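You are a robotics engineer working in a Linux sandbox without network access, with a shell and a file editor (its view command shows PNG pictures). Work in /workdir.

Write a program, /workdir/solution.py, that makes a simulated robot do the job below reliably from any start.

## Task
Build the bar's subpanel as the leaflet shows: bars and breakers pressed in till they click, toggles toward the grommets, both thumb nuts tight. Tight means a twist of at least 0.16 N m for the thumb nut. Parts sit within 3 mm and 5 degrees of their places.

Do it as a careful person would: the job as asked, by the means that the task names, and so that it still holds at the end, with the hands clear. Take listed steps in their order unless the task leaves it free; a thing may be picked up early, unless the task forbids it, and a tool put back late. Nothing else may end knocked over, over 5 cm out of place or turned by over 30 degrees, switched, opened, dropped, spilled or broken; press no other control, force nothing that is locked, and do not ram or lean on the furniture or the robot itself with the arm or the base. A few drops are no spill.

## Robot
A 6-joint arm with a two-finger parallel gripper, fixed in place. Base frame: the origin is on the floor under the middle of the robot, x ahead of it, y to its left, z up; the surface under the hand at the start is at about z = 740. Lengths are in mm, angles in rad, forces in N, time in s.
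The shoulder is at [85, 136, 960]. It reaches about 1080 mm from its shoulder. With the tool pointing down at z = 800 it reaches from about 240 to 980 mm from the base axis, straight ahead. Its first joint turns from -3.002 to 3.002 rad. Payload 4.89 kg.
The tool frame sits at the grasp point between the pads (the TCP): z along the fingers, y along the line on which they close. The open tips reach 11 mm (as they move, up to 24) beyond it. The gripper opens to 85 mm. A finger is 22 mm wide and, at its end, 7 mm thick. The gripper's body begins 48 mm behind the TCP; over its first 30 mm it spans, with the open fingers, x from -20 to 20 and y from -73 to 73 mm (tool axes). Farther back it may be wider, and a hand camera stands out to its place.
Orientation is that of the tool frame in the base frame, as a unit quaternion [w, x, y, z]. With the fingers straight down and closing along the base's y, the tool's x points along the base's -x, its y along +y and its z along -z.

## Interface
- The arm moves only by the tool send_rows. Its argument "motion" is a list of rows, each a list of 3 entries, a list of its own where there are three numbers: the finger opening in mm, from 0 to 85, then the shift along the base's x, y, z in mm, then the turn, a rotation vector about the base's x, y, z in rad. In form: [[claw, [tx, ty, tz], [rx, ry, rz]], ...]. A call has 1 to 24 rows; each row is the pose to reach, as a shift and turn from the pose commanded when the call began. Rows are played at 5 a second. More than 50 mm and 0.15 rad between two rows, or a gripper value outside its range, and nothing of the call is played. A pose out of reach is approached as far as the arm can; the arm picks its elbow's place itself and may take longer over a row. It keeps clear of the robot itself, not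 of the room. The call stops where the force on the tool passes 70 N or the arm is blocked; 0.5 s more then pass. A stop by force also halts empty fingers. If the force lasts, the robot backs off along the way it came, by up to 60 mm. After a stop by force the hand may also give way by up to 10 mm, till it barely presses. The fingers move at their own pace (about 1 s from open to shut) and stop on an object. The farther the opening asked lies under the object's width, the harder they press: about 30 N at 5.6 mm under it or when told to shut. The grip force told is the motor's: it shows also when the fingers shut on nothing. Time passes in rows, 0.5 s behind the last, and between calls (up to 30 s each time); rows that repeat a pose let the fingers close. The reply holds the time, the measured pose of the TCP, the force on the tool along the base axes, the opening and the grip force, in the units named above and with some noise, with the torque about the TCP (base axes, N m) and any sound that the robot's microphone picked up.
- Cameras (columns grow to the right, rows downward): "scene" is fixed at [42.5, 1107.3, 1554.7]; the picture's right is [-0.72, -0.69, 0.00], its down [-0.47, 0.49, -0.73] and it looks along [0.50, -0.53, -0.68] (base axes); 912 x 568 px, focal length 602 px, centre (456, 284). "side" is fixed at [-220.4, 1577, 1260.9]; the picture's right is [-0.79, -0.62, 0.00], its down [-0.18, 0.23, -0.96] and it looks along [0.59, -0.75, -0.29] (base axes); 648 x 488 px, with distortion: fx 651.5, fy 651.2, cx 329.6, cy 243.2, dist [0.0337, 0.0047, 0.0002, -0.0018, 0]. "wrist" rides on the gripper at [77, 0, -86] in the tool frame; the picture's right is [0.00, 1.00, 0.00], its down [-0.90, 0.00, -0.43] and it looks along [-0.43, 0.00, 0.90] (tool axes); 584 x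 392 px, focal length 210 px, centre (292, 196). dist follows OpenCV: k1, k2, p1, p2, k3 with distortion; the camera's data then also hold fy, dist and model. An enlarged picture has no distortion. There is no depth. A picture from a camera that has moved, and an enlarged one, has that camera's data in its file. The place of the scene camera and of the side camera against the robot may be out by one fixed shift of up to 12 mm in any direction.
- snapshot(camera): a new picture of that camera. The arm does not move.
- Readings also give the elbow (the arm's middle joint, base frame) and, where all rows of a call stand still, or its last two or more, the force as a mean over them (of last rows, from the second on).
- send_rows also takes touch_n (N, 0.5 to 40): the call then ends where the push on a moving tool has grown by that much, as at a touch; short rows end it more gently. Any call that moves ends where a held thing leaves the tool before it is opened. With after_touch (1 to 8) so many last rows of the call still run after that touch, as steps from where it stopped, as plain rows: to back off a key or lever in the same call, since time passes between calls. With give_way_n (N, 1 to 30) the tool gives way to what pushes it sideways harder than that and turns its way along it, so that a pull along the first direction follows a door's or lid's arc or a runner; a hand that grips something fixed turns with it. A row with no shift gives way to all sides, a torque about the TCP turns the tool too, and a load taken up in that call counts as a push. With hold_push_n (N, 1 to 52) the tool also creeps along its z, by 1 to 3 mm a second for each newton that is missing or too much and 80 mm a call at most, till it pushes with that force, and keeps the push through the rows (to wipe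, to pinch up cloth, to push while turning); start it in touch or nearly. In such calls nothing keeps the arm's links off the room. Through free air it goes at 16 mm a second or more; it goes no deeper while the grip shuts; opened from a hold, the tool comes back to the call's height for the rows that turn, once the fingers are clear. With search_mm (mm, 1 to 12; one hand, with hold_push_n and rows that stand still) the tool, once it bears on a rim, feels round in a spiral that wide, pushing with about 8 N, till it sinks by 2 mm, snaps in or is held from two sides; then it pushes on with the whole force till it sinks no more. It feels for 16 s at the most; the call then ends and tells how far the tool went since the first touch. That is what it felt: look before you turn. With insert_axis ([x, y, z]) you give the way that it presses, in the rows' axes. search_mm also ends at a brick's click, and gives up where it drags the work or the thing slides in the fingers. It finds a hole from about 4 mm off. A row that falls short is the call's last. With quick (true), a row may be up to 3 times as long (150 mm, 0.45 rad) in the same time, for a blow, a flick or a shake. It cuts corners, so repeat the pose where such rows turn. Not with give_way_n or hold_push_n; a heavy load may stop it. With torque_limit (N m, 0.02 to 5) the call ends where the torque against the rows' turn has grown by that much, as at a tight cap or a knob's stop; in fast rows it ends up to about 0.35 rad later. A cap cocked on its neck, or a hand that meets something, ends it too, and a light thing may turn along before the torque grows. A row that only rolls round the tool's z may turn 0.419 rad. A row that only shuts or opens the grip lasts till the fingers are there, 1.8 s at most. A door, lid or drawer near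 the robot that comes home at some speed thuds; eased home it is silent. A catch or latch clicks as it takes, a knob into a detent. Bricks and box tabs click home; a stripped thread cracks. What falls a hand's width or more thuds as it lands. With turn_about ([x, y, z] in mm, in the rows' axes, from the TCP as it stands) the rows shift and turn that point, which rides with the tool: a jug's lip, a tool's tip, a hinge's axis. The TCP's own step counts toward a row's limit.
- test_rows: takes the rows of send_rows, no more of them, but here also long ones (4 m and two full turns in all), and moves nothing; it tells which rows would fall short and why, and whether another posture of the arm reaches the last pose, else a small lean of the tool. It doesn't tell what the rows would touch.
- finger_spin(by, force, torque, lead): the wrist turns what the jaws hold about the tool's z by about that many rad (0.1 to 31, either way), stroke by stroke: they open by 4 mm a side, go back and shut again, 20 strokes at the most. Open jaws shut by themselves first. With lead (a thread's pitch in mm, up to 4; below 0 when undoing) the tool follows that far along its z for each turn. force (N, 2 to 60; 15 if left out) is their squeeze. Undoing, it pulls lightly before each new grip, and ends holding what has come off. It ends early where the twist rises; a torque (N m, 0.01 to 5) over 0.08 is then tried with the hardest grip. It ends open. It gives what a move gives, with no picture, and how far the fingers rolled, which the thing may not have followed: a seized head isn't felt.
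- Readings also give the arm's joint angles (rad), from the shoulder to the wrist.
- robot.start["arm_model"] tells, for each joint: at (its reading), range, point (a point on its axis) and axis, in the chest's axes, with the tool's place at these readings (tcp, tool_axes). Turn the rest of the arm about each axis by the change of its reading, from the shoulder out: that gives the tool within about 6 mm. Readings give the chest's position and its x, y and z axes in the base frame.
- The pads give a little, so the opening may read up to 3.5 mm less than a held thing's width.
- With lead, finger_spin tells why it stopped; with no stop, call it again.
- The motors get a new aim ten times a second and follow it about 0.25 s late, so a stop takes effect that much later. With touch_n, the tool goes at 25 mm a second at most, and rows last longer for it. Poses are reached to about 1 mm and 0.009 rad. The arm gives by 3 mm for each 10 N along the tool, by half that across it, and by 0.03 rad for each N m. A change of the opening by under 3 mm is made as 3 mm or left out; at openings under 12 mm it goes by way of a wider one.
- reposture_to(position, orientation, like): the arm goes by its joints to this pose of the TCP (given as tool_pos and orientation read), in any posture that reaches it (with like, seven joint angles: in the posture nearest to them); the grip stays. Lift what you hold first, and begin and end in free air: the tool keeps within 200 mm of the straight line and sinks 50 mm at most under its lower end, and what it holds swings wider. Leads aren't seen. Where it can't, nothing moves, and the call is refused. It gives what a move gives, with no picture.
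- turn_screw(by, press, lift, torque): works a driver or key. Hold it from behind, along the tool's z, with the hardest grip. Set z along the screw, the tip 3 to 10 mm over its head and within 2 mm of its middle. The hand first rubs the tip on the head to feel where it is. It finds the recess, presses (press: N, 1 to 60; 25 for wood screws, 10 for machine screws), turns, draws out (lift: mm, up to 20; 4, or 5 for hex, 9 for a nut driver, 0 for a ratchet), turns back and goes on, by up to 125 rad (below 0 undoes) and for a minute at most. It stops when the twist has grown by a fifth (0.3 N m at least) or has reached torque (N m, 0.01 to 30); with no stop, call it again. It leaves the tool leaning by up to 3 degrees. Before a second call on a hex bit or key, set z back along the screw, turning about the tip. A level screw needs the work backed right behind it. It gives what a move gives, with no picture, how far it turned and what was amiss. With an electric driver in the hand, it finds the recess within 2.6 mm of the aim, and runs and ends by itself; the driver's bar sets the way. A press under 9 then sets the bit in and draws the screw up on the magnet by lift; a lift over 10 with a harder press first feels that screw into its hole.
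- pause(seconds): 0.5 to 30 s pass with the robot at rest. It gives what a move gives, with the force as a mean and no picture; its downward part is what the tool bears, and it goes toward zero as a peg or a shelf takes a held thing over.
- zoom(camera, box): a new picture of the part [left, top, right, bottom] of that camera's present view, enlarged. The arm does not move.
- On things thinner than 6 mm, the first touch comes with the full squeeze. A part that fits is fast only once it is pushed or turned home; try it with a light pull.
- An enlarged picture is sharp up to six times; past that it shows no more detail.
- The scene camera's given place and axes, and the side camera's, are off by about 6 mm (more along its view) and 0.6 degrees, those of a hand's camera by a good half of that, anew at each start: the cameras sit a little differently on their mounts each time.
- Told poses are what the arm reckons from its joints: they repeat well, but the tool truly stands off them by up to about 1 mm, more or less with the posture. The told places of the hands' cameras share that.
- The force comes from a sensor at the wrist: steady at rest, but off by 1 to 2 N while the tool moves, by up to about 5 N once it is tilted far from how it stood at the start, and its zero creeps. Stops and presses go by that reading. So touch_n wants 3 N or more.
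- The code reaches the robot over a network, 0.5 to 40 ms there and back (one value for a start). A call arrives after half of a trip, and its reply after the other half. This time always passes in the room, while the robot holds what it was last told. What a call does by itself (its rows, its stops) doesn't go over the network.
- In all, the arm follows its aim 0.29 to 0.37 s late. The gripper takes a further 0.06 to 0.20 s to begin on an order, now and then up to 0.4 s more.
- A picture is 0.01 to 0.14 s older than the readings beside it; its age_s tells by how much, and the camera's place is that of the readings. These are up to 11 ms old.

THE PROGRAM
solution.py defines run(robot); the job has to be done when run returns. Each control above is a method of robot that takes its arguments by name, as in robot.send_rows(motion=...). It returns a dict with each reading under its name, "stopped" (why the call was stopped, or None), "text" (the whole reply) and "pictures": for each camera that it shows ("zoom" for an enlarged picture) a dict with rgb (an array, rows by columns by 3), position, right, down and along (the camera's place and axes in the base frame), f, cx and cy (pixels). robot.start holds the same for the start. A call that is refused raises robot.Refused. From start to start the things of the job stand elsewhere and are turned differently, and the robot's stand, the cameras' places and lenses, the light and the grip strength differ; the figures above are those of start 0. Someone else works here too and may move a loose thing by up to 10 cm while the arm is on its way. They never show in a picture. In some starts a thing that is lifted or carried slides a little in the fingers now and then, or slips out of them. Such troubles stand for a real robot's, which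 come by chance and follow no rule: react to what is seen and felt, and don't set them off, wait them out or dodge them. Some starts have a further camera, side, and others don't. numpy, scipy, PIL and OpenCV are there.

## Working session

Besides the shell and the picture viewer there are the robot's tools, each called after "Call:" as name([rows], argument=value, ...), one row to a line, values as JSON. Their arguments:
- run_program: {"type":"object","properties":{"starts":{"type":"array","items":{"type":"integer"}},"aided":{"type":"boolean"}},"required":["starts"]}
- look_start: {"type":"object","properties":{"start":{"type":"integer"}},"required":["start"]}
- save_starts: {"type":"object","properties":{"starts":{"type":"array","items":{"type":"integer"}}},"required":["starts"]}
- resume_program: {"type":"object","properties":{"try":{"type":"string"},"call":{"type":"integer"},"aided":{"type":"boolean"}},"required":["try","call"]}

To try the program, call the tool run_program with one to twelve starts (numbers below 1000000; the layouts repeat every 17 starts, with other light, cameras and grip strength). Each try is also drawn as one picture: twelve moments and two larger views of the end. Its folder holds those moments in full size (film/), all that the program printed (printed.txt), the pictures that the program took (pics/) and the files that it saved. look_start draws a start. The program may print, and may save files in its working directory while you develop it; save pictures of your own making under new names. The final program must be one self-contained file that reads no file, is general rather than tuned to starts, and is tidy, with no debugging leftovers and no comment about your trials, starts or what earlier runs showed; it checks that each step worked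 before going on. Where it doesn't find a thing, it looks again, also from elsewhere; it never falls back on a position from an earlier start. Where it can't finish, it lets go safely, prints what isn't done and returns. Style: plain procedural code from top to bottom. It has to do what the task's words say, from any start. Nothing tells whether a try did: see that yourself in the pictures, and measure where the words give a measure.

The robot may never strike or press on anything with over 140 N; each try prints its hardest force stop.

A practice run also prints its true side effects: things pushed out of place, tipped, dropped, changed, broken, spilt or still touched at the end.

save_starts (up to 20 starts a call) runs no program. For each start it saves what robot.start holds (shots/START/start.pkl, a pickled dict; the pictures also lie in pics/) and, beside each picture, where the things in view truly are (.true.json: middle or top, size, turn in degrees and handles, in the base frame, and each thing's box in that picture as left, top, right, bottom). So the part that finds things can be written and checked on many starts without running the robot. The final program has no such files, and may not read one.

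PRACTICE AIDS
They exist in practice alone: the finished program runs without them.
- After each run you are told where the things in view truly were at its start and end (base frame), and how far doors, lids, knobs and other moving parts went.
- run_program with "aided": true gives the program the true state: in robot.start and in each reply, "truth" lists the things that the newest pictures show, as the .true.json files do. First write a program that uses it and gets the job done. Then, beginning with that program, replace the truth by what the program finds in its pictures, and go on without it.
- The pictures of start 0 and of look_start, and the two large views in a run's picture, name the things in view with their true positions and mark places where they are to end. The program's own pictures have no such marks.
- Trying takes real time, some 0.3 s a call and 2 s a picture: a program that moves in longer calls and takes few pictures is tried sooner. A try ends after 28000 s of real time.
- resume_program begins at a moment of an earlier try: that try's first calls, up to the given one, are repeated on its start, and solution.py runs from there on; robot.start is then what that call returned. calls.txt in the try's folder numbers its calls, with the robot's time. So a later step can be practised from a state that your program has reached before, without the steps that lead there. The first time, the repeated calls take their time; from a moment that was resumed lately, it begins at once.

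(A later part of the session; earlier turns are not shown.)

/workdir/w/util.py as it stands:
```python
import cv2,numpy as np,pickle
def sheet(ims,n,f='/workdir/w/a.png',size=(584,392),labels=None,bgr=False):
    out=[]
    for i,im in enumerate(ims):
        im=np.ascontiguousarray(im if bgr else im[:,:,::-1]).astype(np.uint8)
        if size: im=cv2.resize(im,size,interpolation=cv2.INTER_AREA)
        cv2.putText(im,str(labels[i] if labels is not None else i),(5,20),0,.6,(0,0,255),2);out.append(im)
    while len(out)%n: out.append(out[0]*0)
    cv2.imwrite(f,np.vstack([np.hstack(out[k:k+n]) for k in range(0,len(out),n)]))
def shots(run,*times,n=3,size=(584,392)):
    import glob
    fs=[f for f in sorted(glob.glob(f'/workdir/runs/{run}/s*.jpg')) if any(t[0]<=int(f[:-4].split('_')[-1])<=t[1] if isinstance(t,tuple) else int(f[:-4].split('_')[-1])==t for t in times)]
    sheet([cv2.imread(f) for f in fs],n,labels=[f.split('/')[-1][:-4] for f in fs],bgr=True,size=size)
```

View /workdir/w/a.png

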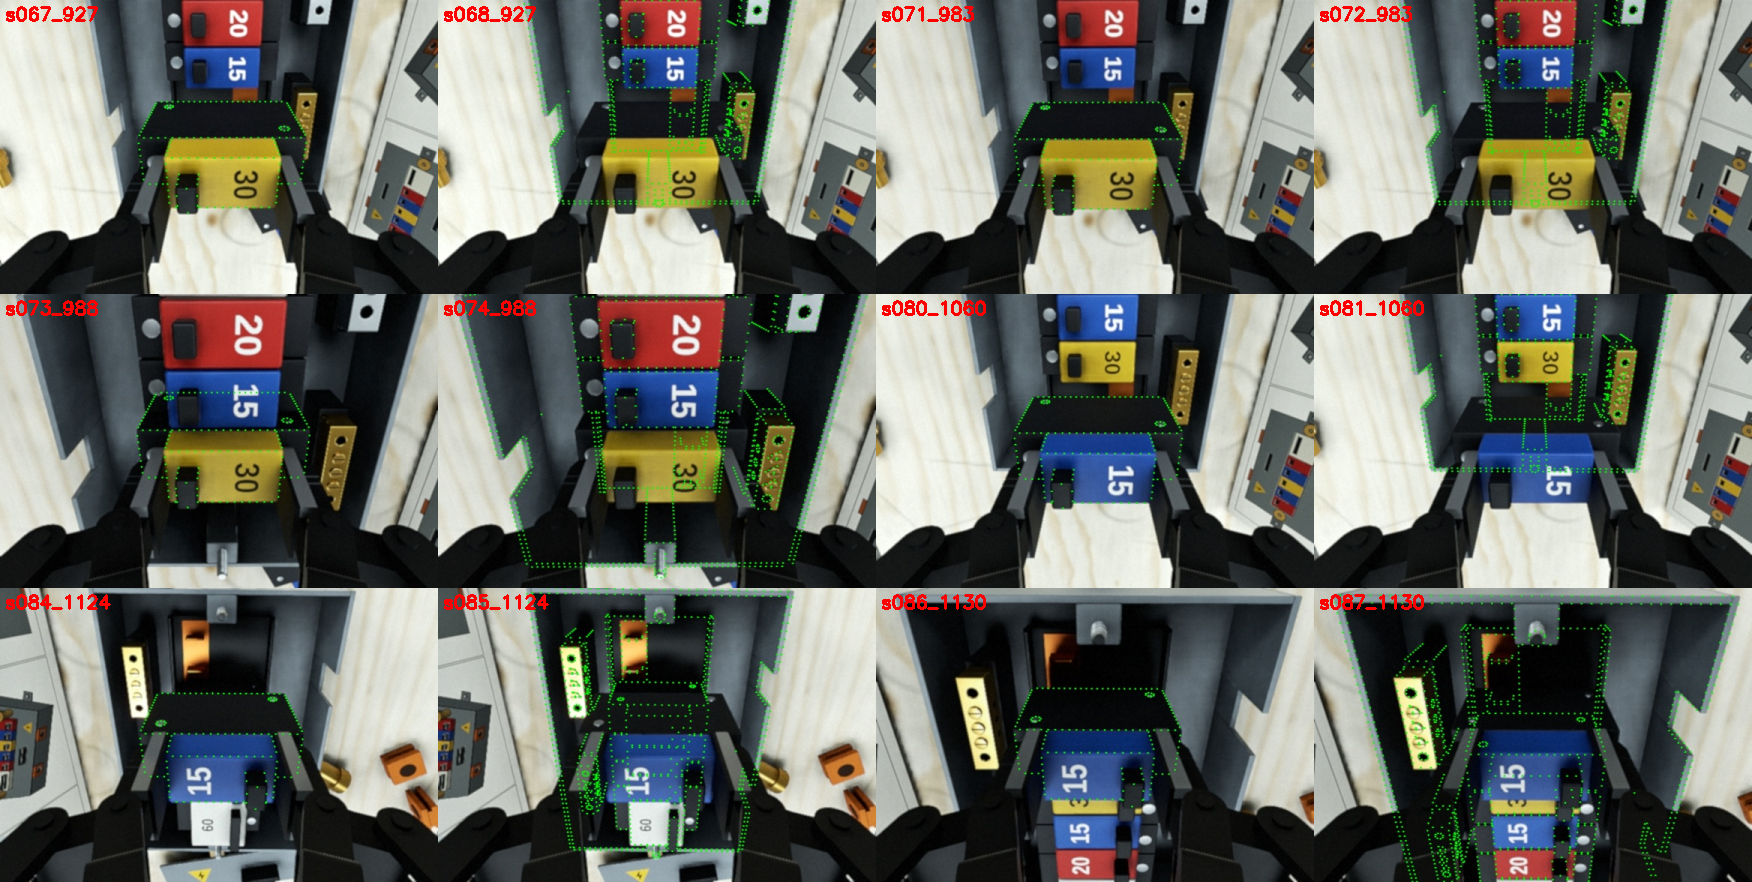

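```bash
cd /workdir; awk '{t=$1+0} t>=1200 && t<=1375' runs/025_start131/log.txt | cut -c1-160; grep -B3 -A3 nudge runs/025_start122/log.txt | cut -c1-150 | head -60
```

```text
1205s feel dz 1.02 dxy (0.06 -0.13) F (-0.8 0.1 -1.2) gap 43.9 stopped in row 18: the force on the tool c
1207s HEARD snap
1207s push dz 0.02 dxy (-0.24 -0.23) F (-3.14 2.14 13.2) gap 43.9 None
1209s eased dz 0.02 dxy (-0.24 -0.23) F (-0.78 0.58 2.94) gap 43.9 None
1213s box 0.78 0.43 (-0.5 0.2 0.1 -0 -0 0)
1213s inspect red breaker 0.8 (76.24 -0.02 12.42) 0.79
1213s SECURE red breaker 0.05 0.82 0.83 True
1226s take grommet 15.8 0.89 (0.3 0.3 0 0 -0 0.2) lean 0.11 
1231s shut 16 38.2 (-0.6 0.3 -0.84)
1237s held 0.81 (-1.4 0.3 1.1 0.3 -1.6 -0.2) 0.89
1237s box 0.68 0.37 (0.1 0.2 0.2 0 -0 0.1)
1239s held 0.82 (-0.2 0.1 0 0 -0 -0) 0.88
1239s box 0.75 0.28 (0.2 0.2 0.1 0 0 0)
1245s feel dz 28 dxy (-0.2 0.42) F (-0.1 0 -1.6) gap 16 stopped in row 7: the force on the tool ch
1245s held 0.81 (0 -0.1 -0.4 -0 0 0) 0.99
1245s box 0.76 0.26 (0.1 0 0 0 0 0)
1249s nudge dz 23.68 dxy (0.05 0.36) F (-0.88 0.39 2.84) gap 16 None
1252s feel dz 23.78 dxy (0.55 0.66) F (0.2 0.3 -0.6) gap 16 stopped in row 4: the force on the tool ch
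1252s held 0.8 (-0.1 -0 -0.3 0 -0 0) 0.89
1252s box 0.71 0.24 (0.4 0.2 0.1 0 0 0)
1256s nudge dz 23.73 dxy (0.79 0.03) F (-0.53 0.89 2.52) gap 16 None
1259s feel dz 23.63 dxy (0.39 -0.97) F (-0.6 0.8 -0.4) gap 16 stopped in row 5: the force on the tool ch
1259s held 0.87 (0.2 0.1 -0.6 -0 0 0) 0.89
1259s box 0.72 0.24 (0.1 0.2 0 0 0 0)
1263s nudge dz 23.61 dxy (0.56 -0.73) F (-1.29 1.3 2.75) gap 16 None
1266s feel dz 23.51 dxy (-0.24 -1.13) F (-0.1 0.3 -0.5) gap 16 stopped in row 5: the force on the tool ch
1266s held 0.81 (0.3 0.1 -0.4 0 -0 0) 0.88
1266s box 0.73 0.23 (0.2 0.2 -0 0 0 0)
1270s nudge dz 23.51 dxy (-0.13 -1.33) F (-1.04 0.98 2.33) gap 16 None
1273s feel dz 23.81 dxy (-0.73 -0.33) F (0.1 -0.4 -0.6) gap 16 stopped in row 5: the force on the tool ch
1273s held 0.83 (0.2 0.1 -0.2 -0 0 0) 0.88
1273s box 0.73 0.24 (0.2 0.1 -0 0 0 0)
1277s nudge dz 23.75 dxy (-0.9 -0.27) F (0.86 -0.73 2.82) gap 16 None
1280s feel dz 23.95 dxy (-0.6 0.53) F (1.1 -2.2 -1) gap 16 stopped in row 4: the force on the tool ch
1280s held 0.84 (0.1 -0.1 -0.5 0 0 0) 0.96
1280s box 0.71 0.24 (0.3 0.2 -0 0 0 0)
1284s nudge dz 23.96 dxy (-0.57 0.62) F (2.37 -2.77 2.16) gap 16 None
1291s feel dz -0.64 dxy (0.33 1.02) F (1.8 -1.2 0.1) gap 16 None
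1293s push dz -1.64 dxy (0.43 1.12) F (0.98 -0.95 3.21) gap 16 None
1294s push dz -1.74 dxy (0.63 1.22) F (-0.72 -0.56 7.01) gap 16 None
1296s push dz -1.74 dxy (0.53 1.12) F (-0.32 0.12 7.52) gap 16 None
1298s eased dz -1.64 dxy (0.53 1.12) F (1.67 -1.02 2.3) gap 16 None
1302s box 0.71 0.31 (0 0.2 0 0 0 0)
1302s inspect grommet 0.83 (-49.96 -78.3 25.12) 0.73
1302s SECURE grommet 0.25 -1.08 0.84 False
1318s take grommet 15.8 0.87 (0.4 -0.3 0 0 0 -0.3) lean 0.16 
1324s shut 16 37.8 (-0.06 0.63 -1.08)
1329s held 0.85 (-0.7 -0.2 0.8 -0.3 -1.6 0.2) 0.9
1329s box 0.67 0.39 (-0.2 -0 0.1 0 0 -0)
1332s held 0.86 (-0.3 -0.2 -0.1 -0 -0 -0) 0.88
1332s box 0.63 0.3 (-0.2 0.3 0.2 0 0 -0)
1335s feel dz 27.66 dxy (-0.1 0.16) F (0.2 0 -1) gap 16 stopped in row 7: the force on the tool ch
1335s held 0.9 (-0 -0.3 -0.3 -0 -0 0) 0.88
1335s box 0.67 0.27 (-0.3 0.4 0.1 -0 0 -0)
1340s nudge dz 24.03 dxy (0.46 -0.13) F (-0.96 1 2.31) gap 16 None
1342s feel dz 24.03 dxy (0.76 -0.13) F (-0.2 0.2 -0.9) gap 16 stopped in row 5: the force on the tool ch
1342s held 0.9 (0 -0 -0.4 -0 0 0) 0.89
1342s box 0.64 0.26 (-0.2 0 0.1 -0 -0 -0)
1347s nudge dz 24.06 dxy (0.9 0.53) F (-0.9 0.05 2.59) gap 16 None
1353s feel dz -1.04 dxy (-0.1 -0.97) F (-1.5 2.8 -0.7) gap 16 None
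1355s push dz -1.54 dxy (-0.1 -0.97) F (-2.16 2.51 3.38) gap 16 None
1357s push dz -1.54 dxy (0.2 -1.07) F (-2.4 3.01 7.12) gap 16 None
1359s push dz -1.54 dxy (0.2 -1.07) F (-4.02 3.3 7.7) gap 16 None
1361s eased dz -1.44 dxy (0.1 -1.07) F (-1.75 1.88 2.37) gap 16 None
1365s box 0.69 0.33 (-0.4 0.1 -0 -0 0 -0)
1365s inspect grommet 0.94 (50.38 -79.56 26.7) 0.92
1365s SECURE grommet 1.08 0.5 0.95 False
```

```bash
cd /workdir; for d in runs/02[245]_*; do echo "$d nudge $(grep -c nudge $d/log.txt) feel $(grep -c feel $d/log.txt) over $(grep -c 'over its place' $d/log.txt) aside $(grep -c 'reach aside' $d/log.txt)"; done
```

```text
runs/022_start102 nudge 3 feel 14 over 0 aside 0
runs/022_start105 nudge 6 feel 18 over 0 aside 0
runs/022_start112 nudge 2 feel 10 over 0 aside 0
runs/022_start114 nudge 3 feel 14 over 0 aside 0
runs/022_start115 nudge 8 feel 19 over 0 aside 0
runs/022_start116 nudge 4 feel 16 over 0 aside 0
runs/022_start117 nudge 2 feel 14 over 0 aside 0
runs/022_start73 nudge 7 feel 19 over 0 aside 0
runs/024_start118 nudge 2 feel 14 over 0 aside 0
runs/024_start120 nudge 2 feel 14 over 0 aside 0
runs/024_start121 nudge 0 feel 13 over 0 aside 2
runs/024_start123 nudge 5 feel 19 over 0 aside 0
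runs/024_start125 nudge 1 feel 13 over 0 aside 0
runs/024_start126 nudge 5 feel 17 over 0 aside 0
runs/024_start127 nudge 0 feel 13 over 0 aside 0
runs/024_start128 nudge 0 feel 13 over 0 aside 0
runs/025_start119 nudge 0 feel 14 over 0 aside 0
runs/025_start122 nudge 0 feel 13 over 0 aside 0
runs/025_start124 nudge 5 feel 18 over 2 aside 0
runs/025_start126 nudge 1 feel 14 over 0 aside 0
runs/025_start129 nudge 3 feel 15 over 0 aside 0
runs/025_start130 nudge 2 feel 14 over 0 aside 0
runs/025_start131 nudge 8 feel 21 over 0 aside 4
runs/025_start132 nudge 2 feel 14 over 0 aside 0
```

```bash
cd /workdir/w; python3 -c "
import util
util.shots('025_start131',573,604,609,n=3,size=(584,392))"; cd ..; grep -nE "^ *[0-9]+ " runs/025_start131/calls.txt | awk '{print}' | grep -E " 57[0-9]\.| 58[0-9]\." | cut -c1-220 | head -20; head -3 runs/025_start131/calls.txt | cut -c1-200
```

```text
313:313 572.7 s send_rows
314:314 572.7 s zoom
315:315 573.9 s send_rows
316:316 577.2 s send_rows
317:317 578.5 s send_rows
318:318 579.8 s send_rows
319:319 581.1 s send_rows
320:320 582.4 s send_rows
321:321 583.7 s send_rows
322:322 584.9 s send_rows
323:323 586.2 s send_rows
324:324 587.5 s send_rows
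325:325 589.4 s send_rows
1 1.3 s send_rows
2 5.0 s send_rows
3 5.0 s zoom
```

View /workdir/w/a.png

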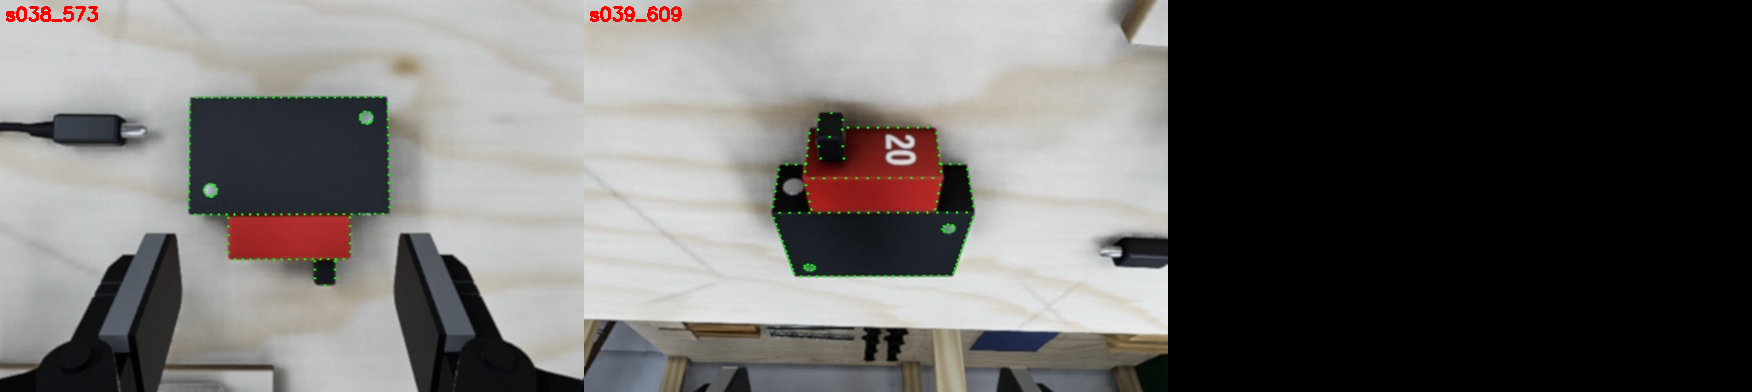

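```bash
cd /workdir; cat src/c_edges.py src/d_boxes.py src/h_survey.py
```

```text
# ---------------------------------------------------------------- fitting shapes to pictures


def cast(solids, eye, rays):
    """The first hit of each ray: its distance, the solid's number (-1 for none) and the normal."""
    origin = eye - solids[:, :3]
    half, round_axis = solids[:, 3:6], solids[:, 6].astype(int)
    rays = np.where(np.abs(rays) < 1e-9, 1e-9, rays)
    mid, span = -origin / rays[:, None], half / np.abs(rays[:, None])
    near, far = mid - span, mid + span
    for m in np.flatnonzero(round_axis >= 0):
        cross = [k for k in range(3) if k != round_axis[m]]
        o, d = origin[m, cross], rays[:, cross]
        a, b = (d * d).sum(1), d @ o
        disc = b * b - a * (o @ o - half[m, cross[0]] ** 2)
        root = np.sqrt(np.maximum(disc, 0))
        near[:, m, cross] = np.where(disc > 0, (-b - root) / a, 1e9)[:, None]
        far[:, m, cross] = ((-b + root) / a)[:, None]
    enter = near.max(2)
    enter[(enter > far.min(2)) | (enter < 0)] = 1e9
    which = enter.argmin(1)
    rows = np.arange(len(rays))
    depth, face = enter[rows, which], near[rows, which].argmax(1)
    normal = np.zeros_like(rays)
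    normal[rows, face] = -np.sign(rays[rows, face])
    curved = (round_axis[which] >= 0) & (face != round_axis[which]) & (depth < 1e9)
    radial = origin[which[curved]] + rays[curved] * depth[curved, None]
    radial[np.arange(len(radial)), round_axis[which[curved]]] = 0
    normal[curved] = unit(radial)
    return depth, np.where(depth < 1e9, which, -1), normal


def outline(solids, eye, step):
    """Points along the solids' edges and round sides, with their directions and solids."""
    points, tangents, owners = [], [], []
    axes = np.eye(3)
    for m, solid in enumerate(solids):
        centre, half, round_axis = solid[:3], solid[3:6], int(solid[6])
        local = eye - centre
        for k in range(3) if round_axis < 0 else [round_axis]:
            i, j = (k + 1) % 3, (k + 2) % 3
            if round_axis < 0:
                offsets = [a * half[i] * axes[i] + b * half[j] * axes[j] for a in (-1, 1) for b in (-1, 1)
                           if a * local[i] > half[i] or b * local[j] > half[j]]
            else:
                toward = np.arctan2(local[j], local[i])
                spread = np.arccos(min(1, half[i] / (np.hypot(local[i], local[j]) + 1e-9)))
                offsets = [half[i] * (np.cos(a) * axes[i] + np.sin(a) * axes[j])
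                           for a in (toward - spread, toward + spread)]
                a = np.linspace(0, 2 * np.pi, max(8, int(6.3 * half[i] / step)), endpoint=False)[:, None] + 0.2
                for end in (-1, 1) if half[k] > 0.3 else (np.sign(local[k]),):
                    points.append(centre + end * half[k] * axes[k] + half[i] * (np.cos(a) * axes[i] + np.sin(a) * axes[j]))
                    tangents.append(np.cos(a) * axes[j] - np.sin(a) * axes[i])
                    owners += [m] * len(a)
            if half[k] < 2.1:
                continue
            count = max(1, int(2 * (half[k] - 1) / step))
            run = ((np.arange(count) + 0.5) / count * 2 - 1)[:, None] * (half[k] - 1) * axes[k]
            for offset in offsets:
                points.append(centre + offset + run)
                tangents.append(np.tile(axes[k], (count, 1)))
                owners += [m] * count
    return np.vstack(points), np.vstack(tangents), np.array(owners)


def seen_edges(solids, eye, up, step):
    """The edge points that show from eye, with the step in brightness expected across each."""
    points, tangents, owners = outline(solids, eye, step)
    reach = np.linalg.norm(points - eye, axis=1)
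    across = unit(np.cross(points - eye, tangents))
    sides = [cast(solids, eye, unit(points + s * 0.35 * across - eye)) for s in (-1, 1)]
    (d0, m0, n0), (d1, m1, n1) = sides
    paint = [np.where(m < 0, NOTHING, solids[m, 7]).astype(int) for m in (m0, m1)]
    differs = (paint[0] != paint[1]) | ((n0 * n1).sum(1) < 0.7) | (np.abs(d0 - d1) > 4)
    keep = differs & (np.minimum(d0, d1) > reach - np.where(solids[owners, 6] < 0, 2.5, 4)) & ((m0 == owners) | (m1 == owners))
    shade = [BRIGHTNESS[p] * np.where(p == NOTHING, 1, 0.6 + 0.4 * (n @ up)) for p, n in zip(paint, (n0, n1))]
    return points[keep], tangents[keep], owners[keep], (shade[1] - shade[0])[keep], (np.maximum(d0, d1) > 1e8)[keep]


def project(view, points):
    local = apply(inv(view["pose"]), points)
    return local[..., :2] / np.maximum(local[..., 2:], 1e-3) * view["f"] + view["centre"]


def sample(image, pixels):
    flat = pixels.reshape(-1, pixels.shape[-2], 2).astype(np.float32)
    values = cv2.remap(image, flat, None, cv2.INTER_LINEAR, borderMode=cv2.BORDER_REPLICATE)
    return values.reshape(pixels.shape[:-1] + image.shape[2:])


def in_picture(view, pixels, margin=3):
    height, width = view["tone"].shape[:2]
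    return ((pixels > margin) & (pixels < [width - 1 - margin, height - 1 - margin])).all(-1)


def match_edges(view, points, tangents, contrast, window):
    """Looks across each edge point, window mm to either side, for the picture's edge.

    Gives the edge's pixel, its normal, its strength, the pixels per mm there, and whether all is burnt out to white.
    """
    pixels = project(view, points)
    along = unit(project(view, points + 0.5 * tangents) - pixels)
    normal = np.stack([-along[:, 1], along[:, 0]], 1)
    scale = view["f"] / np.maximum(apply(inv(view["pose"]), points)[:, 2], 1)
    count = int(np.clip(2 * window * np.median(scale), 4, 90))
    steps = np.arange(-count - 2, count + 3) * 0.5
    line = pixels[:, None] + steps[:, None] * normal[:, None]
    profile = sum(sample(view["tone"], line + s * along[:, None]) for s in (-1.5, 0, 1.5)) / 3
    slope = profile[:, 2:] - profile[:, :-2]
    grey = slope.mean(2)
    strength = np.sqrt(grey ** 2 + 2 * ((slope - grey[..., None]) ** 2).mean(2))
    against = (np.abs(contrast) > 0.15)[:, None] & (grey * contrast[:, None] < 0)
    strength = strength * np.where(against, 0.3, 1)
    inner = strength[:, 1:-1]
    peaks = np.where((inner >= strength[:, :-2]) & (inner >= strength[:, 2:]), inner, 0)
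    best = (np.sqrt(peaks) * np.exp(-0.6 * (steps[2:-2] / steps[-3]) ** 2)).argmax(1)
    rows = np.arange(len(points))
    a, b, c = (strength[rows, best + k] for k in range(3))
    offset = steps[2:-2][best] + 0.25 * np.clip((a - c) / np.minimum(a - 2 * b + c, -1e-6), -1, 1)
    burnt = profile.min((1, 2)) > 0.98
    return pixels + offset[:, None] * normal, normal, peaks[rows, best] * in_picture(view, pixels), scale, burnt
# ---------------------------------------------------------------- room taken by things and by the hand

NO_BOXES = np.zeros((0, 15))
CAMERA = (77, 0, -86)


def boxes_of(solids, T):
    """Rows of centre, half sizes and the nine entries of the axes, for solids at pose T."""
    solids = np.asarray(solids, float)
    return np.hstack([apply(T, solids[:, :3]), solids[:, 3:6], np.tile(T[:3, :3].ravel(), (len(solids), 1))])


def tip_reach(gap):
    """How far the finger tips stand beyond the TCP at this opening."""
    return np.sqrt(57.5 ** 2 - (gap / 2 - 5.7) ** 2) - 33.3


def hand_boxes(gap):
    """The gripper in tool axes; the first two boxes are the pads."""
    tip, inner = tip_reach(gap), gap / 2
    boxes = [boxes_of([block(11, (s * inner, s * (inner + 7.5)), (tip - 37.5, tip), BLACK) for s in (-1, 1)], frame())]
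    swing = np.arctan2(tip + 33.3, inner - 5.7) - np.radians(57.4)
    crank = np.array([30.6 + 31.8 * np.cos(swing), -83.5 + 31.8 * np.sin(swing)])
    joint, heel = np.array([inner + 7.5, tip - 44.5]), np.array([inner + 25.5, tip - 51])
    links = [((13.2, -77.5), joint, 19.5, 5), (crank, heel, 13.5, 6), ((30.6, -83.5), crank, 9, 7),
             (joint, heel, 9, 6), (joint + (4, 0), (inner + 7.5, tip - 19), 7.5, 3.5)]
    for s in (-1, 1):
        for a, b, width, thick in links:
            a, b = np.array([0, s * a[0], a[1]]), np.array([0, s * b[0], b[1]])
            T = frame(rot("x", heading((b - a)[1:])), (a + b) / 2)
            boxes.append(boxes_of([block(width, np.linalg.norm(b - a) / 2 + thick, thick, BLACK)], T))
    boxes.append(boxes_of([block(20, 22, (-80, -48), BLACK), block(31, 38, (-110, -66), BLACK),
                           block((-60, -30), 19, (-120, -72), BLACK), block((30, 80), 10, (-124, -100), BLACK)], frame()))
    boxes.append(boxes_of([block(21, 21, (-26, -1), BLACK)], frame(rot("y", -25.5), CAMERA)))
    return np.vstack(boxes)


def placed(boxes, poses):
    """The boxes carried along to each of the poses."""
    R = poses[..., None, :3, :3]
    centres = (R @ boxes[:, :3, None])[..., 0] + poses[..., None, :3, 3]
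    axes = (R @ boxes[:, 6:].reshape(-1, 3, 3)).reshape(centres.shape[:-1] + (9,))
    return np.concatenate([centres, np.broadcast_to(boxes[:, 3:6], centres.shape), axes], -1)


def in_box_axes(points, boxes):
    axes = boxes[:, 6:].reshape(-1, 3, 3)
    local = points @ axes.transpose(1, 0, 2).reshape(3, -1)
    return local.reshape(points.shape[:-1] + (len(boxes), 3)) - np.einsum("mi,mij->mj", boxes[:, :3], axes)


def point_gaps(points, boxes):
    """Distance from each point to each box, below zero inside it."""
    outside = np.abs(in_box_axes(points, boxes)) - boxes[:, 3:6]
    return np.sqrt((np.maximum(outside, 0) ** 2).sum(-1)) + np.minimum(outside.max(-1), 0)


def room_around(points, boxes):
    """Distance from each point to the nearest box."""
    return np.concatenate([point_gaps(some, boxes).min(1) for some in np.array_split(points, 1 + len(points) // 1000)])


def box_gaps(first, second):
    """The widest gap that any separating plane leaves between the boxes of each pair."""
    A, B = (b[:, 6:].reshape(-1, 3, 3).transpose(0, 2, 1) for b in (first, second))
    crossed = np.cross(A[:, :, None], B[:, None]).reshape(-1, 9, 3)
    axes = unit(np.concatenate([A, B, np.where((np.abs(crossed) < 1e-3).all(-1, keepdims=True), A[:, :1], crossed)], 1))
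    spread = sum(np.abs(axes @ M.transpose(0, 2, 1)) @ b[:, 3:6, None] for M, b in ((A, first), (B, second)))
    return (np.abs(axes @ (second[:, :3] - first[:, :3])[:, :, None]) - spread).max((1, 2))


def hidden(view, points, boxes):
    """Whether one of the boxes, or the hand, is between the camera and each point."""
    boxes = np.vstack([boxes, view["hand"]])
    eye = in_box_axes(view["pose"][:3, 3], boxes)
    rays = in_box_axes(points, boxes) - eye
    rays = np.where(np.abs(rays) < 1e-9, 1e-9, rays)
    mid, span = -eye / rays, boxes[:, 3:6] / np.abs(rays)
    enter = (mid - span).max(-1)
    return ((enter < (mid + span).min(-1)) & (enter > 0) & (enter < 0.995)).any(-1)


def grown(boxes, by):
    return np.hstack([boxes[:, :3], boxes[:, 3:6] + by, boxes[:, 6:]])


def least_gaps(poses, shapes, boxes, limit):
    """At each pose, the least distance (up to limit) from the shapes that it carries to the boxes."""
    if len(poses) > 60:
        return np.concatenate([least_gaps(some, shapes, boxes, limit) for some in np.array_split(poses, 1 + len(poses) // 60)])
    moved = placed(shapes, poses)
    span = np.linalg.norm(shapes[:, 3:6], axis=1)
    boxes = boxes[(point_gaps(poses[:, :3, 3], boxes) < (np.linalg.norm(shapes[:, :3], axis=1) + span).max() + limit).any(0)]
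    least = np.full(len(poses), float(limit))
    k, m, n = np.nonzero(point_gaps(moved[..., :3], boxes) - span[:, None] < limit)
    if len(k):
        np.minimum.at(least, k, box_gaps(moved[k, m], boxes[n]))
    return least


def lowest(boxes):
    return boxes[..., 2] - (np.abs(boxes[..., 12:]) * boxes[..., 3:6]).sum(-1)


def middle_of(thing):
    return apply(thing["pose"], KINDS[thing["kind"]]["middle"])


def thing_boxes(things):
    return np.vstack([NO_BOXES] + [boxes_of(KINDS[t["kind"]]["solids"], t["pose"]) for t in things if t["pose"] is not None])
# ---------------------------------------------------------------- finding the enclosure


def ground_grid(centre, reach, step):
    points = square(reach, step)
    side = int(round(np.sqrt(len(points))))
    return points.reshape(side, side, 3) + [centre[0], centre[1], S.bench]


def strip_poses(view, centre):
    """The likeliest poses of the enclosure, told by its long copper strip on the black platform."""
    ground = ground_grid(centre, 600, 4)
    pixels = project(view, ground + 12 * UP)
    copper, dark = painted(view, COPPER, pixels), painted(view, BLACK, pixels)
    found = []
    for a in range(0, 360, 4):
        x, y, _ = (square(100, 4) @ rot("z", a)).T.reshape(3, 51, 51)
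        score = 1.0
        for image, low, high in ((copper, 11, 29), (dark, -34, 6), (dark, 33, 45)):
            band = (np.abs(x) < 86) & (y > low) & (y < high)
            score = score * cv2.filter2D(image, -1, band / band.sum())
        found.append((score.max(), frame(rot("z", a), ground.reshape(-1, 3)[score.argmax()])))
    peaks = [f for k, f in enumerate(found) if f[0] >= max(found[k - 1][0], found[(k + 1) % len(found)][0])]
    return [T for score, T in sorted(peaks, key=lambda f: -f[0])[:4] if score > 0.1]


def match_lengthwise(view, poses):
    """The enclosure's best pose along the length of these; its row of like stabs makes several look right."""
    return max((refine([view], "enclosure", T @ frame(None, [x, 0, 0]), height=5) for T in poses for x in range(-72, 73, 12)),
               key=lambda f: f[1])


def find_enclosure():
    """Looks down from high up, first where the scene camera points and then all round."""
    scene = S.robot.start["pictures"]["scene"]
    hint = scene["position"] + scene["along"] * (S.bench - scene["position"][2]) / scene["along"][2]
    for turn in (0, 25, -25, 60, -60, 100, -100):
        facing = outward(hint) + turn
        target = np.array([*(S.base + rot("z", facing) @ [740, 0, 0])[:2], S.bench])
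        if not go_look(target, 560, [facing]):
            continue
        for rough in strip_poses(look(target, 400), target):
            close = look(rough[:3, 3], 190)
            found = search([close], "enclosure", rough[:3, 3], 70, KINDS["enclosure"]["usual"], 4)
            T, quality = match_lengthwise(close, [P for _, P in found])
            say("enclosure", quality)  #D
            if quality > 0.45:
                return T
    raise Trouble("the enclosure was not found")


def calibrate(views, T):
    """Finds the hand camera's error on its mount, together with the enclosure's pose, from views of it."""
    kind = KINDS["enclosure"]
    prior = np.diag(1 / np.array([20, 20, 1, 0.002, 0.002, 0.1, 3, 3, 3, 0.005, 0.005, 0.005]) ** 2)
    T = frame(rot("z", heading(T[:3, 0])), [*T[:2, 3], S.bench])
    state = np.concatenate([np.zeros(6), S.camera_error])

    def errors_at(x, seen):
        return np.concatenate([edge_errors(dict(v, pose=nudged(v["told"], x[6:])), nudged(T, x[:6]), t) for v, t in seen])

    # Each view is first matched by itself, since together they disagree by the camera's error.
    singles = [refine([v], "enclosure", search_near([v], "enclosure", T, 12), height=4)[0] for v in views]
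    for window in (1.0, 1.5, 1.0, 0.7):
        seen = [(v, terms) for v, P in zip(views, singles) for terms in [edge_terms(v, kind, P, window, NO_BOXES)] if terms]
        terms = [np.concatenate([t[k] for _, t in seen]) for k in range(5)]
        for width in (10, 3, 1.5, window, window):
            errors = errors_at(state, seen)
            J = np.array([errors_at(state + d, seen) - errors for d in 1e-5 * np.eye(12)]).T / 1e-5
            weights = edge_weights(terms, errors, width) / 10
            state = state - np.linalg.solve(J.T @ (J * weights[:, None]) + prior, J.T @ (weights * errors) + prior @ state)
        S.camera_error = state[6:]
        singles = [nudged(T, state[:6])] * len(views)
        for v in views:
            v["pose"] = nudged(v["told"], S.camera_error)
    return singles[0]


def search_near(views, name, T, reach, blockers=NO_BOXES):
    """The best pose within reach of T that is turned as T is."""
    step = max(1.5, reach / 6)
    shifts = square(reach, step)
    scores = np.mean([likeness(v, name, [T], shifts, step, blockers) for v in views], 0)
    return shifted(T, shifts[scores.argmax()])
```

```bash
cd /workdir; cat src/e_search.py src/i_parts.py
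```

```text
# ---------------------------------------------------------------- exact poses from edges


def edge_terms(view, kind, T, window, blockers):
    """The kind's visible edge points at pose T, each with the picture's edge next to it; those in glare count little."""
    eye = apply(inv(T), view["pose"][:3, 3])
    points, tangents, _, contrast, _ = seen_edges(kind["solids"], eye, T[2, :3], np.clip(kind["radius"] / 22, 1.2, 5))
    world = apply(T, points)
    keep = in_picture(view, project(view, world))
    keep[keep] = ~hidden(view, world[keep], blockers)
    if keep.sum() < 6:
        return None
    *found, burnt = match_edges(view, world[keep], tangents[keep] @ T[:3, :3].T, contrast[keep], window)
    telling = ~burnt | (np.arange(len(burnt)) % 4 == 0)
    return (*(column[telling] for column in (points[keep], *found)), keep.mean())


def edge_errors(view, T, terms):
    points, pixels, normal, _, scale, _ = terms
    return ((project(view, apply(T, points)) - pixels) * normal).sum(1) / scale


def edge_weights(terms, errors, window):
    return np.minimum(terms[3] / 0.04, 1) / (1 + (errors / (0.3 * window)) ** 2) ** 2


def fit(views, name, T, windows, freedom, blockers=NO_BOXES, axes=np.eye(3)):
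    """Moves the pose T till the kind's edges lie on those in the views.

    freedom tells how far T may be out along (mm) and about (degrees) the given axes.
    Gives the pose, the share of the visible edges that were found, and the share that is visible.
    """
    kind = KINDS[name]
    pivot = frame(axes, apply(T, kind["middle"]))
    in_pivot = inv(pivot) @ T
    prior = np.diag(1 / (np.array(freedom, float) * np.repeat([1, np.pi / 180], 3) + 1e-6) ** 2)
    state, quality, visible = np.zeros(6), 0.0, 0.0
    for window in windows:
        T = nudged(pivot, state) @ in_pivot
        seen = [(v, terms) for v in views for terms in [edge_terms(v, kind, T, window, blockers)] if terms]
        if not seen:
            return T, 0.0, 0.0
        trials = [nudged(pivot, state + d) @ in_pivot for d in np.vstack([np.zeros(6), 1e-4 * np.eye(6)])]
        errors, *moved = [np.concatenate([edge_errors(v, P, terms) for v, terms in seen]) for P in trials]
        J = (np.array(moved) - errors).T / 1e-4
        terms = [np.concatenate([t[k] for _, t in seen]) for k in range(5)]
        step = np.zeros(6)
        for _ in range(6):
            weights = edge_weights(terms, errors + J @ step, window) / max(0.7, window) ** 2
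            step = -np.linalg.solve(J.T @ (J * weights[:, None]) + prior, J.T @ (weights * errors) + prior @ state)
        state = state + step
        near = np.abs(errors + J @ step) < 0.45 + 0.5 / terms[4]
        quality, visible = np.mean(near * np.minimum(terms[3] / 0.03, 1)), max(t[5] for _, t in seen)
    return nudged(pivot, state) @ in_pivot, quality, visible


# ---------------------------------------------------------------- finding things in pictures


def ramp(values, zero, one):
    return np.clip((values - zero) / (one - zero), 0, 1)


def paint_maps(view):
    """For each paint, how well each pixel suits it (0 to 255); the bright bench top serves as white."""
    if "paints" not in view:
        rgb = cv2.GaussianBlur(view["rgb"].astype(np.float32), (0, 0), 0.7)
        small = rgb[::4, ::4].reshape(-1, 3)
        pale = small[small.min(1) >= np.percentile(small.min(1), 85)]
        hue, saturation, value = cv2.split(cv2.cvtColor(rgb / np.median(pale, 0).astype(np.float32), cv2.COLOR_RGB2HSV))
        vivid = ramp(saturation, 0.3, 0.5) * ramp(value * saturation, 0.08, 0.16)

        def tint(centre, width):
            return vivid * ramp(np.abs((hue - centre + 180) % 360 - 180), width + 8, width)

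        maps = np.zeros((12,) + hue.shape, np.float32)
        maps[BLACK] = (1 - vivid) * ramp(value, 0.58, 0.38)
        maps[DIM] = (1 - vivid) * ramp(value, 0.8, 0.6)
        maps[GREY] = np.maximum((1 - vivid) * ramp(value, 0.15, 0.35) * ramp(value, 1.0, 0.85), 0.7 * ramp(rgb.min(2), 225, 245))
        maps[WHITE] = (1 - vivid) * ramp(value, 0.4, 0.7)
        maps[METAL] = np.maximum((1 - vivid) * ramp(value, 0.25, 0.45), tint(47, 12))
        maps[RED], maps[ORANGE], maps[YELLOW] = tint(356, 9), tint(21, 9), tint(50, 9)
        maps[BLUE] = tint(218, 12) * ramp(saturation, 0.45, 0.6)
        maps[BRASS] = np.maximum(tint(47, 12), 0.5 * ramp(value, 1.02, 1.12))
        maps[COPPER] = np.maximum(tint(28, 20), ramp(value, 0.9, 1.05))
        view["paints"] = (255 * maps).astype(np.uint8)
    return view["paints"]


def painted(view, paint, pixels):
    return sample(paint_maps(view)[paint], pixels) * in_picture(view, pixels) / np.float32(255)


def feature_maps(view, shrink):
    """The paint maps and six maps of edges by direction, at 1 / shrink of the picture's size."""
    if shrink not in view:
        def reduced(image):
            return cv2.resize(image, None, fx=1 / shrink, fy=1 / shrink, interpolation=cv2.INTER_AREA)

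        tone = reduced(view["tone"])
        gx, gy = (cv2.Sobel(tone, cv2.CV_32F, k, 1 - k, scale=0.25) for k in (1, 0))
        edges = []
        for a in np.radians(np.arange(0, 180, 30)):
            across = np.abs(gx * np.cos(a) + gy * np.sin(a)).max(2)
            along = np.abs(gy * np.cos(a) - gx * np.sin(a)).max(2)
            edge = np.maximum(across - along, 0).astype(np.float32)
            edges.append(cv2.GaussianBlur(255 * edge / (edge + 0.05), (0, 0), 0.7).astype(np.uint8))
        view[shrink] = np.stack([reduced(m) for m in paint_maps(view)] + edges)
    return view[shrink]


def appearance(kind, eye):
    """Sample points on the kind as seen from about eye: points, tangents, paints (0 on edges),
    groups (the paint, or 12 for points around it that should not have it) and each group's share in the score."""
    offset = eye - kind["middle"]
    key = (*np.round(unit(offset) * 5).astype(int), int(round(2 * np.log2(np.linalg.norm(offset)))))
    if key not in kind["looks"]:
        solids, radius = kind["solids"], kind["radius"]
        toward = unit(np.array(key[:3]) + [0.011, 0.007, 0.003])
        eye = kind["middle"] + toward * 2 ** (key[3] / 2)
        edges, tangents, owners, _, outer = seen_edges(solids, eye, toward, radius / 7)
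        edges, tangents, owners, outer = (a[::1 + len(edges) // 130] for a in (edges, tangents, owners, outer))
        across = unit(np.cross(toward, [0.6, 0.8, 0]))
        grid = np.stack(np.meshgrid(*[np.linspace(-radius, radius, 36)] * 2), -1).reshape(-1, 2)
        rays = unit(kind["middle"] + grid @ [across, np.cross(toward, across)] - eye)
        depth, which, _ = cast(solids, eye, rays)
        paints = np.where(which < 0, NOTHING, solids[which, 7]).astype(int)
        groups = [(edges, tangents, np.zeros(len(edges), int), np.zeros(len(edges), int))]
        for paint in np.unique(paints[paints > 0]):
            chosen = np.flatnonzero(paints == paint)
            chosen = chosen[np.linspace(0, len(chosen) - 1, min(len(chosen), 24)).astype(int)]
            groups.append((eye + rays[chosen] * depth[chosen, None], rays[chosen], paints[chosen], paints[chosen]))
        shares = np.sqrt(np.bincount(paints, minlength=12))
        shares[0] = 0
        shares = 0.5 * shares / shares.sum()
        shares[0] = 0.5
        outer &= ~np.isin(solids[owners, 7], (WHITE, METAL, GREY))
        side = unit(np.cross(edges - eye, tangents))[outer]
        inward = cast(solids, eye, unit(edges[outer] + 0.5 * side - eye))[1] >= 0
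        around = edges[outer] + np.where(inward, -1, 1)[:, None] * side * (1.5 + radius / 15)
        groups.append((around, side, solids[owners[outer], 7].astype(int), np.full(len(around), 12)))
        kind["looks"][key] = [np.concatenate(column) for column in zip(*groups)] + [shares]
    return kind["looks"][key]


def likeness(view, name, poses, shifts, step, blockers=NO_BOXES, alone=True):
    """How well the kind suits the picture at each pose, moved by each of the shifts (about step apart).

    A thing that stands alone should not have its own paints around it.
    """
    kind = KINDS[name]
    middle = apply(poses[0], kind["middle"])
    scale = view["f"] / max(30, apply(inv(view["pose"]), middle)[2])
    shrink = float(np.clip(2 ** (np.round(2 * np.log2(scale * step * 0.6)) / 2), 1, 16))
    maps = feature_maps(view, shrink)
    height, width = maps.shape[1:]
    slide = np.rint((project(view, middle + shifts) - project(view, middle)) / shrink).astype(np.int32)
    scores = np.zeros((len(poses), len(shifts)))
    for k, T in enumerate(poses):
        points, tangents, paints, groups, shares = appearance(kind, apply(inv(T), view["pose"][:3, 3]))
        world = apply(T, points)
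        pixels = project(view, world)
        along = project(view, world + tangents @ T[:3, :3].T) - pixels
        layer = np.where(paints > 0, paints, 12 + np.rint(np.arctan2(along[:, 0], -along[:, 1]) / np.pi * 6).astype(int) % 6)
        shown = in_picture(view, pixels, 0)
        if len(blockers):
            shown &= ~hidden(view, world, blockers)
        at = np.rint((pixels[shown] + 0.5) / shrink - 0.5).astype(np.int32)
        u, v = (np.clip(at[:, None, i] + slide[:, i], 0, size - 1) for i, size in enumerate((width, height)))
        member = (groups[shown] == np.arange(13)[:, None]).astype(np.float32)
        unseen = 0.1 * np.bincount(groups, minlength=13)[:, None] + 0.01
        means = (member @ maps[layer[shown, None], v, u] / 255 + 0.15 * unseen) / (member.sum(1, keepdims=True) + unseen)
        scores[k] = np.exp(shares @ np.log(means[:12] + 0.03)) * (1 - 0.5 * alone * means[12])
    return scores


def on_level(view, pixels, z):
    rays = np.concatenate([(pixels - view["centre"]) / view["f"], np.ones(pixels.shape[:-1] + (1,))], -1) @ view["pose"][:3, :3].T
    return view["pose"][:3, 3] + rays * (z - view["pose"][2, 3]) / np.minimum(rays[..., 2:], -0.05)


def square(reach, step):
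    line = np.arange(-round(reach / step), round(reach / step) + 1) * step
    return np.stack(np.meshgrid(line, line, [0.0]), -1).reshape(-1, 3)


def search(views, name, spot, reach, rests, step=None, blockers=NO_BOXES):
    """Tries the kind in each way of resting and at each turn within reach of a spot; gives (score, pose), best first."""
    kind = KINDS[name]
    step = step or np.clip(kind["radius"] / 13, 2, 9)
    shifts = square(reach, step)
    count = int(np.clip(np.pi * kind["radius"] / step, 18, 72))
    found = []
    for rest in rests:
        turns = np.arange(0, 360 / (kind["alike"] if abs(rest[2, 2]) > 0.99 else 1), 360 / count)
        poses = [frame(rot("z", a), spot) @ rest for a in turns]
        scores = np.mean([likeness(v, name, poses, shifts, step, blockers) for v in views], 0)
        best = scores.max(1)
        peaks = np.flatnonzero((best >= np.roll(best, 1)) & (best >= np.roll(best, -1)))
        found += [(best[k], shifted(poses[k], shifts[scores[k].argmax()])) for k in peaks[np.argsort(-best[peaks])][:2]]
    return sorted(found, key=lambda f: -f[0])


def likely_spots(view, name, ground, blockers):
    """The places on a grid of bench points where the picture shows the paints that give the kind away."""
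    kind = KINDS[name]
    inner, outer, height, width = kind["mark"]
    step = np.linalg.norm(ground[0, 1] - ground[0, 0])
    pixels = project(view, ground + height * UP)
    if inner == NOTHING:
        tone = sample(view["tone"], pixels).mean(2)
        ring = [ndimage.shift(tone, 4 / step * np.array([np.cos(a), np.sin(a)]), order=1, mode="nearest")
                for a in np.radians(np.arange(0, 360, 45))]
        core = ramp(np.min(ring, 0) - tone, 0.02, 0.15) * 8 * in_picture(view, pixels)
    else:
        core = painted(view, inner, pixels)
    around = (2.4 if outer == WHITE else 1.2) * kind["radius"]
    score = ndimage.uniform_filter(core, int(width / step) | 1)
    score *= ndimage.uniform_filter(painted(view, outer, pixels), int(around / step) | 1) ** (1 + (outer != WHITE)) + 0.01
    score = ndimage.gaussian_filter(score, 0.2 * width / step)
    peaks = (score == ndimage.maximum_filter(score, int(min(kind["radius"], 40) / step) | 1)) & (score > 0.005)
    peaks[peaks] = ~hidden(view, ground[peaks] + height * UP, blockers)
    return list(zip(score[peaks], ground[peaks]))


def polish(views, name, T, step, blockers):
    """The best pose on a finer grid of shifts and turns around T."""
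    kind = KINDS[name]
    middle, shifts = apply(T, kind["middle"]), square(3 * step, step)
    turns = np.arange(-3, 4) * np.degrees(1.3 * step / kind["radius"])
    poses = [frame(rot("z", a), middle) @ shifted(T, -middle) for a in turns]
    scores = np.mean([likeness(v, name, poses, shifts, step, blockers) for v in views], 0)
    k, m = np.unravel_index(scores.argmax(), scores.shape)
    return shifted(poses[k], shifts[m])


def refine(views, name, T, blockers=NO_BOXES, height=1.5, tilt=0.5):
    """From a rough resting pose to an exact one; gives the pose and how well it suits the views (0 to 1)."""
    step = np.clip(KINDS[name]["radius"] / 30, 1, 2.5)
    T = polish(views, name, T, step, blockers)
    tilt = max(tilt, 4 * (name == "thumb nut"))
    T, edges, visible = fit(views, name, T, [2.5 * step, 1.5 * step, 1.2], (5, 5, height, tilt, tilt, 8), blockers)
    if name == "thumb nut" and abs(T[2, 2]) < 0.97:
        level = unit(np.cross(UP, T[:3, 2]))
        T = frame(np.column_stack([level, np.cross(T[:3, 2], level), T[:3, 2]]), T[:3, 3])
    colours = np.mean([likeness(v, name, [T], np.zeros((1, 3)), step, blockers) for v in views])
    return T, np.sqrt(edges * colours) * min(1, visible / 0.5)
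# ---------------------------------------------------------------- finding the parts

SURE, LIKELY = 0.58, 0.44


def best_views(views, point, radius, blockers, count):
    """The views that show a ring round the point most fully and most nearly from above."""
    ring = point + radius * np.array([rot("z", a)[0] for a in range(0, 360, 45)] + [0 * UP])
    merits = [np.mean(in_picture(v, project(v, ring)) & ~hidden(v, ring, blockers)) ** 3
              * unit(v["pose"][:3, 3] - point)[2] ** 2 * np.sqrt(v["f"] / np.linalg.norm(v["pose"][:3, 3] - point)) for v in views]
    return [views[k] for k in np.argsort(merits)[::-1][:count] if merits[k] > 0.4 * max(merits) > 0]


def identify(views, name, spot, reach, blockers, rests):
    """The likeliest pose of the kind near a spot on the bench, as a thing; None if nothing there is like it."""
    kind = KINDS[name]
    views = best_views(views, spot + 20 * UP, (1.1 if name == "cover" else 0.7) * kind["radius"], blockers, 2)
    rough = search(views[:1], name, spot, reach, rests, blockers=blockers) if views else []
    fine = [refine(views, name, T, blockers) for score, T in rough[:3] if score > max(0.2, 0.85 * rough[0][0])]
    return max((dict(kind=name, pose=T, quality=quality, placed=False) for T, quality in fine),
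               key=lambda t: t["quality"], default=None)


def without_pins(boxes):
    """Studs, pegs and stabs may reach into a part's holes and slots."""
    return boxes[boxes[:, 3:6].max(1) > 12]


def overlaps(thing, boxes):
    return least_gaps(thing["pose"][None], boxes_of(KINDS[thing["kind"]]["solids"], frame()), without_pins(boxes), 0)[0] < -4


def sightings(views, name, count, blockers, rests):
    """The things of the kind that show in the views, best first; the search ends once count of them are sure."""
    kind = KINDS[name]
    spots = []
    for view in views:
        if name == "cover" or view["f"] > 1.2 * S.lens["f"]:
            centre = on_level(view, np.array(view["rgb"].shape[1::-1]) / 2, S.bench)
            spots += likely_spots(view, name, ground_grid(centre, 300, 2), grown(blockers, 2))
    found, tried = [], []
    for _, spot in sorted(spots, key=lambda s: -s[0]):
        if len(tried) > 10 + 3 * count or sum(t["quality"] > SURE for t in found) >= count:
            break
        if any(np.linalg.norm(spot - other) < min(30, 0.6 * kind["radius"]) for other in tried):
            continue
        tried.append(spot)
        thing = identify(views, name, spot, 110 if name == "cover" else 0.75 * kind["radius"], blockers, rests)
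        if thing and thing["quality"] > 0.3 and not overlaps(thing, blockers):
            rivals = [t for t in found if overlaps(thing, thing_boxes([t]))]
            if all(t["quality"] < thing["quality"] for t in rivals):
                found = [t for t in found if not any(t is rival for rival in rivals)] + [thing]
    return sorted(found, key=lambda t: -t["quality"])


def yellowness(views, thing):
    """How much more yellow than the bench a thing's middle looks; this tells brass from silver."""
    points = apply(thing["pose"], KINDS[thing["kind"]]["middle"] + square(3, 1.5) + [15, 0, 0])
    shares = []
    for view in best_views(views, middle_of(thing), 30, blockers_of(thing), 5):
        colour = sample(view["rgb"], project(view, points)).mean(0) / np.percentile(view["rgb"], 85, axis=(0, 1))
        shares.append(1 - colour[2] / colour[0])
    return np.mean(shares or [0])


# ---------------------------------------------------------------- finding what else stands on the bench


def depth_points(view, partners):
    """Points on the view's edges, each at the height at which the partner views agree with it best."""
    def reduced(v):
        lens = np.array([[v["f"], 0, v["centre"][0] - 0.25], [0, v["f"], v["centre"][1] - 0.25], [0, 0, 1.5]]) / 1.5
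        return cv2.resize(v["tone"].mean(2), None, fx=1 / 1.5, fy=1 / 1.5, interpolation=cv2.INTER_AREA), lens

    def local_mean(image):
        return cv2.blur(image, (5, 5))

    grey, lens = reduced(view)
    mean = local_mean(grey)
    spread = local_mean(grey * grey) - mean * mean
    eye, to_ray = view["pose"][:3, 3], view["pose"][:3, :3] @ np.linalg.inv(lens)
    drops = 1 / np.linspace(1 / (eye[2] - S.bench - 290), 1 / (eye[2] + 20), 150)
    v, u = np.nonzero(cv2.Canny((grey * 250).astype(np.uint8), 20, 50))
    votes = np.zeros((len(drops), len(u)), np.float32)
    for partner in partners:
        image, other_lens = reduced(partner)
        for k, drop in enumerate(drops):
            warp = other_lens @ partner["pose"][:3, :3].T @ (drop * to_ray - np.outer(eye - partner["pose"][:3, 3], to_ray[2]))
            seen = cv2.warpPerspective(image, warp, grey.shape[::-1], flags=cv2.INTER_LINEAR | cv2.WARP_INVERSE_MAP)
            level = local_mean(seen)
            agreement = 2 * (local_mean(seen * grey) - level * mean) / (local_mean(seen * seen) - level * level + spread + 2e-5)
            votes[k] += cv2.blur(np.maximum(agreement * (np.abs(level - mean) < 0.15), 0) ** 2, (3, 3))[v, u]
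    best = votes.argmax(0)
    rival = np.where(np.abs(np.arange(len(drops))[:, None] - best) > 8, votes, 0).max(0)
    rays = np.column_stack([u, v, np.ones(len(u))]) @ to_ray.T
    points = eye - rays * (drops[best] / rays[:, 2])[:, None]
    points = points[(votes.max(0) > np.maximum(1.4, rival + 0.3)) & (rays[:, 2] < -0.3)]
    points = points[(points[:, 2] > S.bench + 9) & (points[:, 2] < S.bench + 285)]
    return points[~hidden(view, points, grown(view["hand"], 3))]


def find_boards(points):
    """The boxes of the leaflets that lean on their stands, from the points that lie on them."""
    boards, lean = [NO_BOXES], np.tan(np.radians(27))
    normals = np.array([rot("z", a)[:2, 1] for a in range(360)])
    while True:
        tall = points[points[:, 2] > S.bench + 80]
        feet = (tall[:, :2] @ normal - (tall[:, 2] - S.bench) * lean for normal in normals)
        votes = np.array([np.histogram(foot, 1000, (-2000, 2000))[0] for foot in feet])
        votes = ndimage.uniform_filter1d(votes * 3.0, 3, axis=1)
        turn, cell = np.unravel_index(votes.argmax(), votes.shape)
        if votes.max() < 200:
            return np.vstack(boards)
        T = frame(rot("z", turn), [*(normals[turn] * (cell * 4 - 1998)), S.bench])
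        local = apply(inv(T), points)
        along = np.sort(local[(np.abs(local[:, 1] - local[:, 2] * lean) < 7) & (local[:, 2] > 60), 0])
        first = (np.searchsorted(along, along + 425) - np.arange(len(along))).argmax()
        low, high = np.percentile(along[(along >= along[first]) & (along < along[first] + 425)], [0.5, 99.5])
        # What was not seen of its width is most likely at the end that is far from the work.
        work = apply(inv(T), S.box["pose"][:3, 3])[0]
        span = [end + s * np.clip(420 - (high - low), 5, 70 if s * (end - work) > 0 else 25) for s, end in ((-1, low), (1, high))]
        boards += [boxes_of([block(span, (0, 299), (-40, 2), NOTHING)], T @ frame(rot("x", 63))),
                   boxes_of([block(span, (100, 200), (0, 170), NOTHING)], T)]
        points = points[room_around(points, np.vstack(boards)) > 18]


def columns(points):
    """Boxes that stand on the bench and reach up to the points, wherever these make up a body of some size."""
    cells, cell_of, counts = np.unique(np.floor(points[:, :2] / 10).astype(int), axis=0, return_inverse=True, return_counts=True)
    solids, taken = [], []
    for k in np.flatnonzero(counts >= 6):
        inside = points[cell_of.ravel() == k]
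        top = np.sort(inside[:, 2])[-3]
        if (inside[:, 2] > top - 12).sum() >= 6:
            solids.append(block(*np.percentile(inside[:, :2], [10, 90], axis=0).T + [-1.5, 1.5], (S.bench, top + 2), NOTHING))
            taken.append(cells[k] - cells.min(0))
    if not solids:
        return NO_BOXES
    solids, at = np.array(solids), tuple(np.transpose(taken))
    grid = np.zeros(np.ptp(cells, axis=0) + 1, bool)
    grid[at] = True
    body = ndimage.label(grid, np.ones((3, 3)))[0][at]
    return boxes_of(solids[np.bincount(body, solids[:, 5] > 15)[body] >= 8], frame())
```

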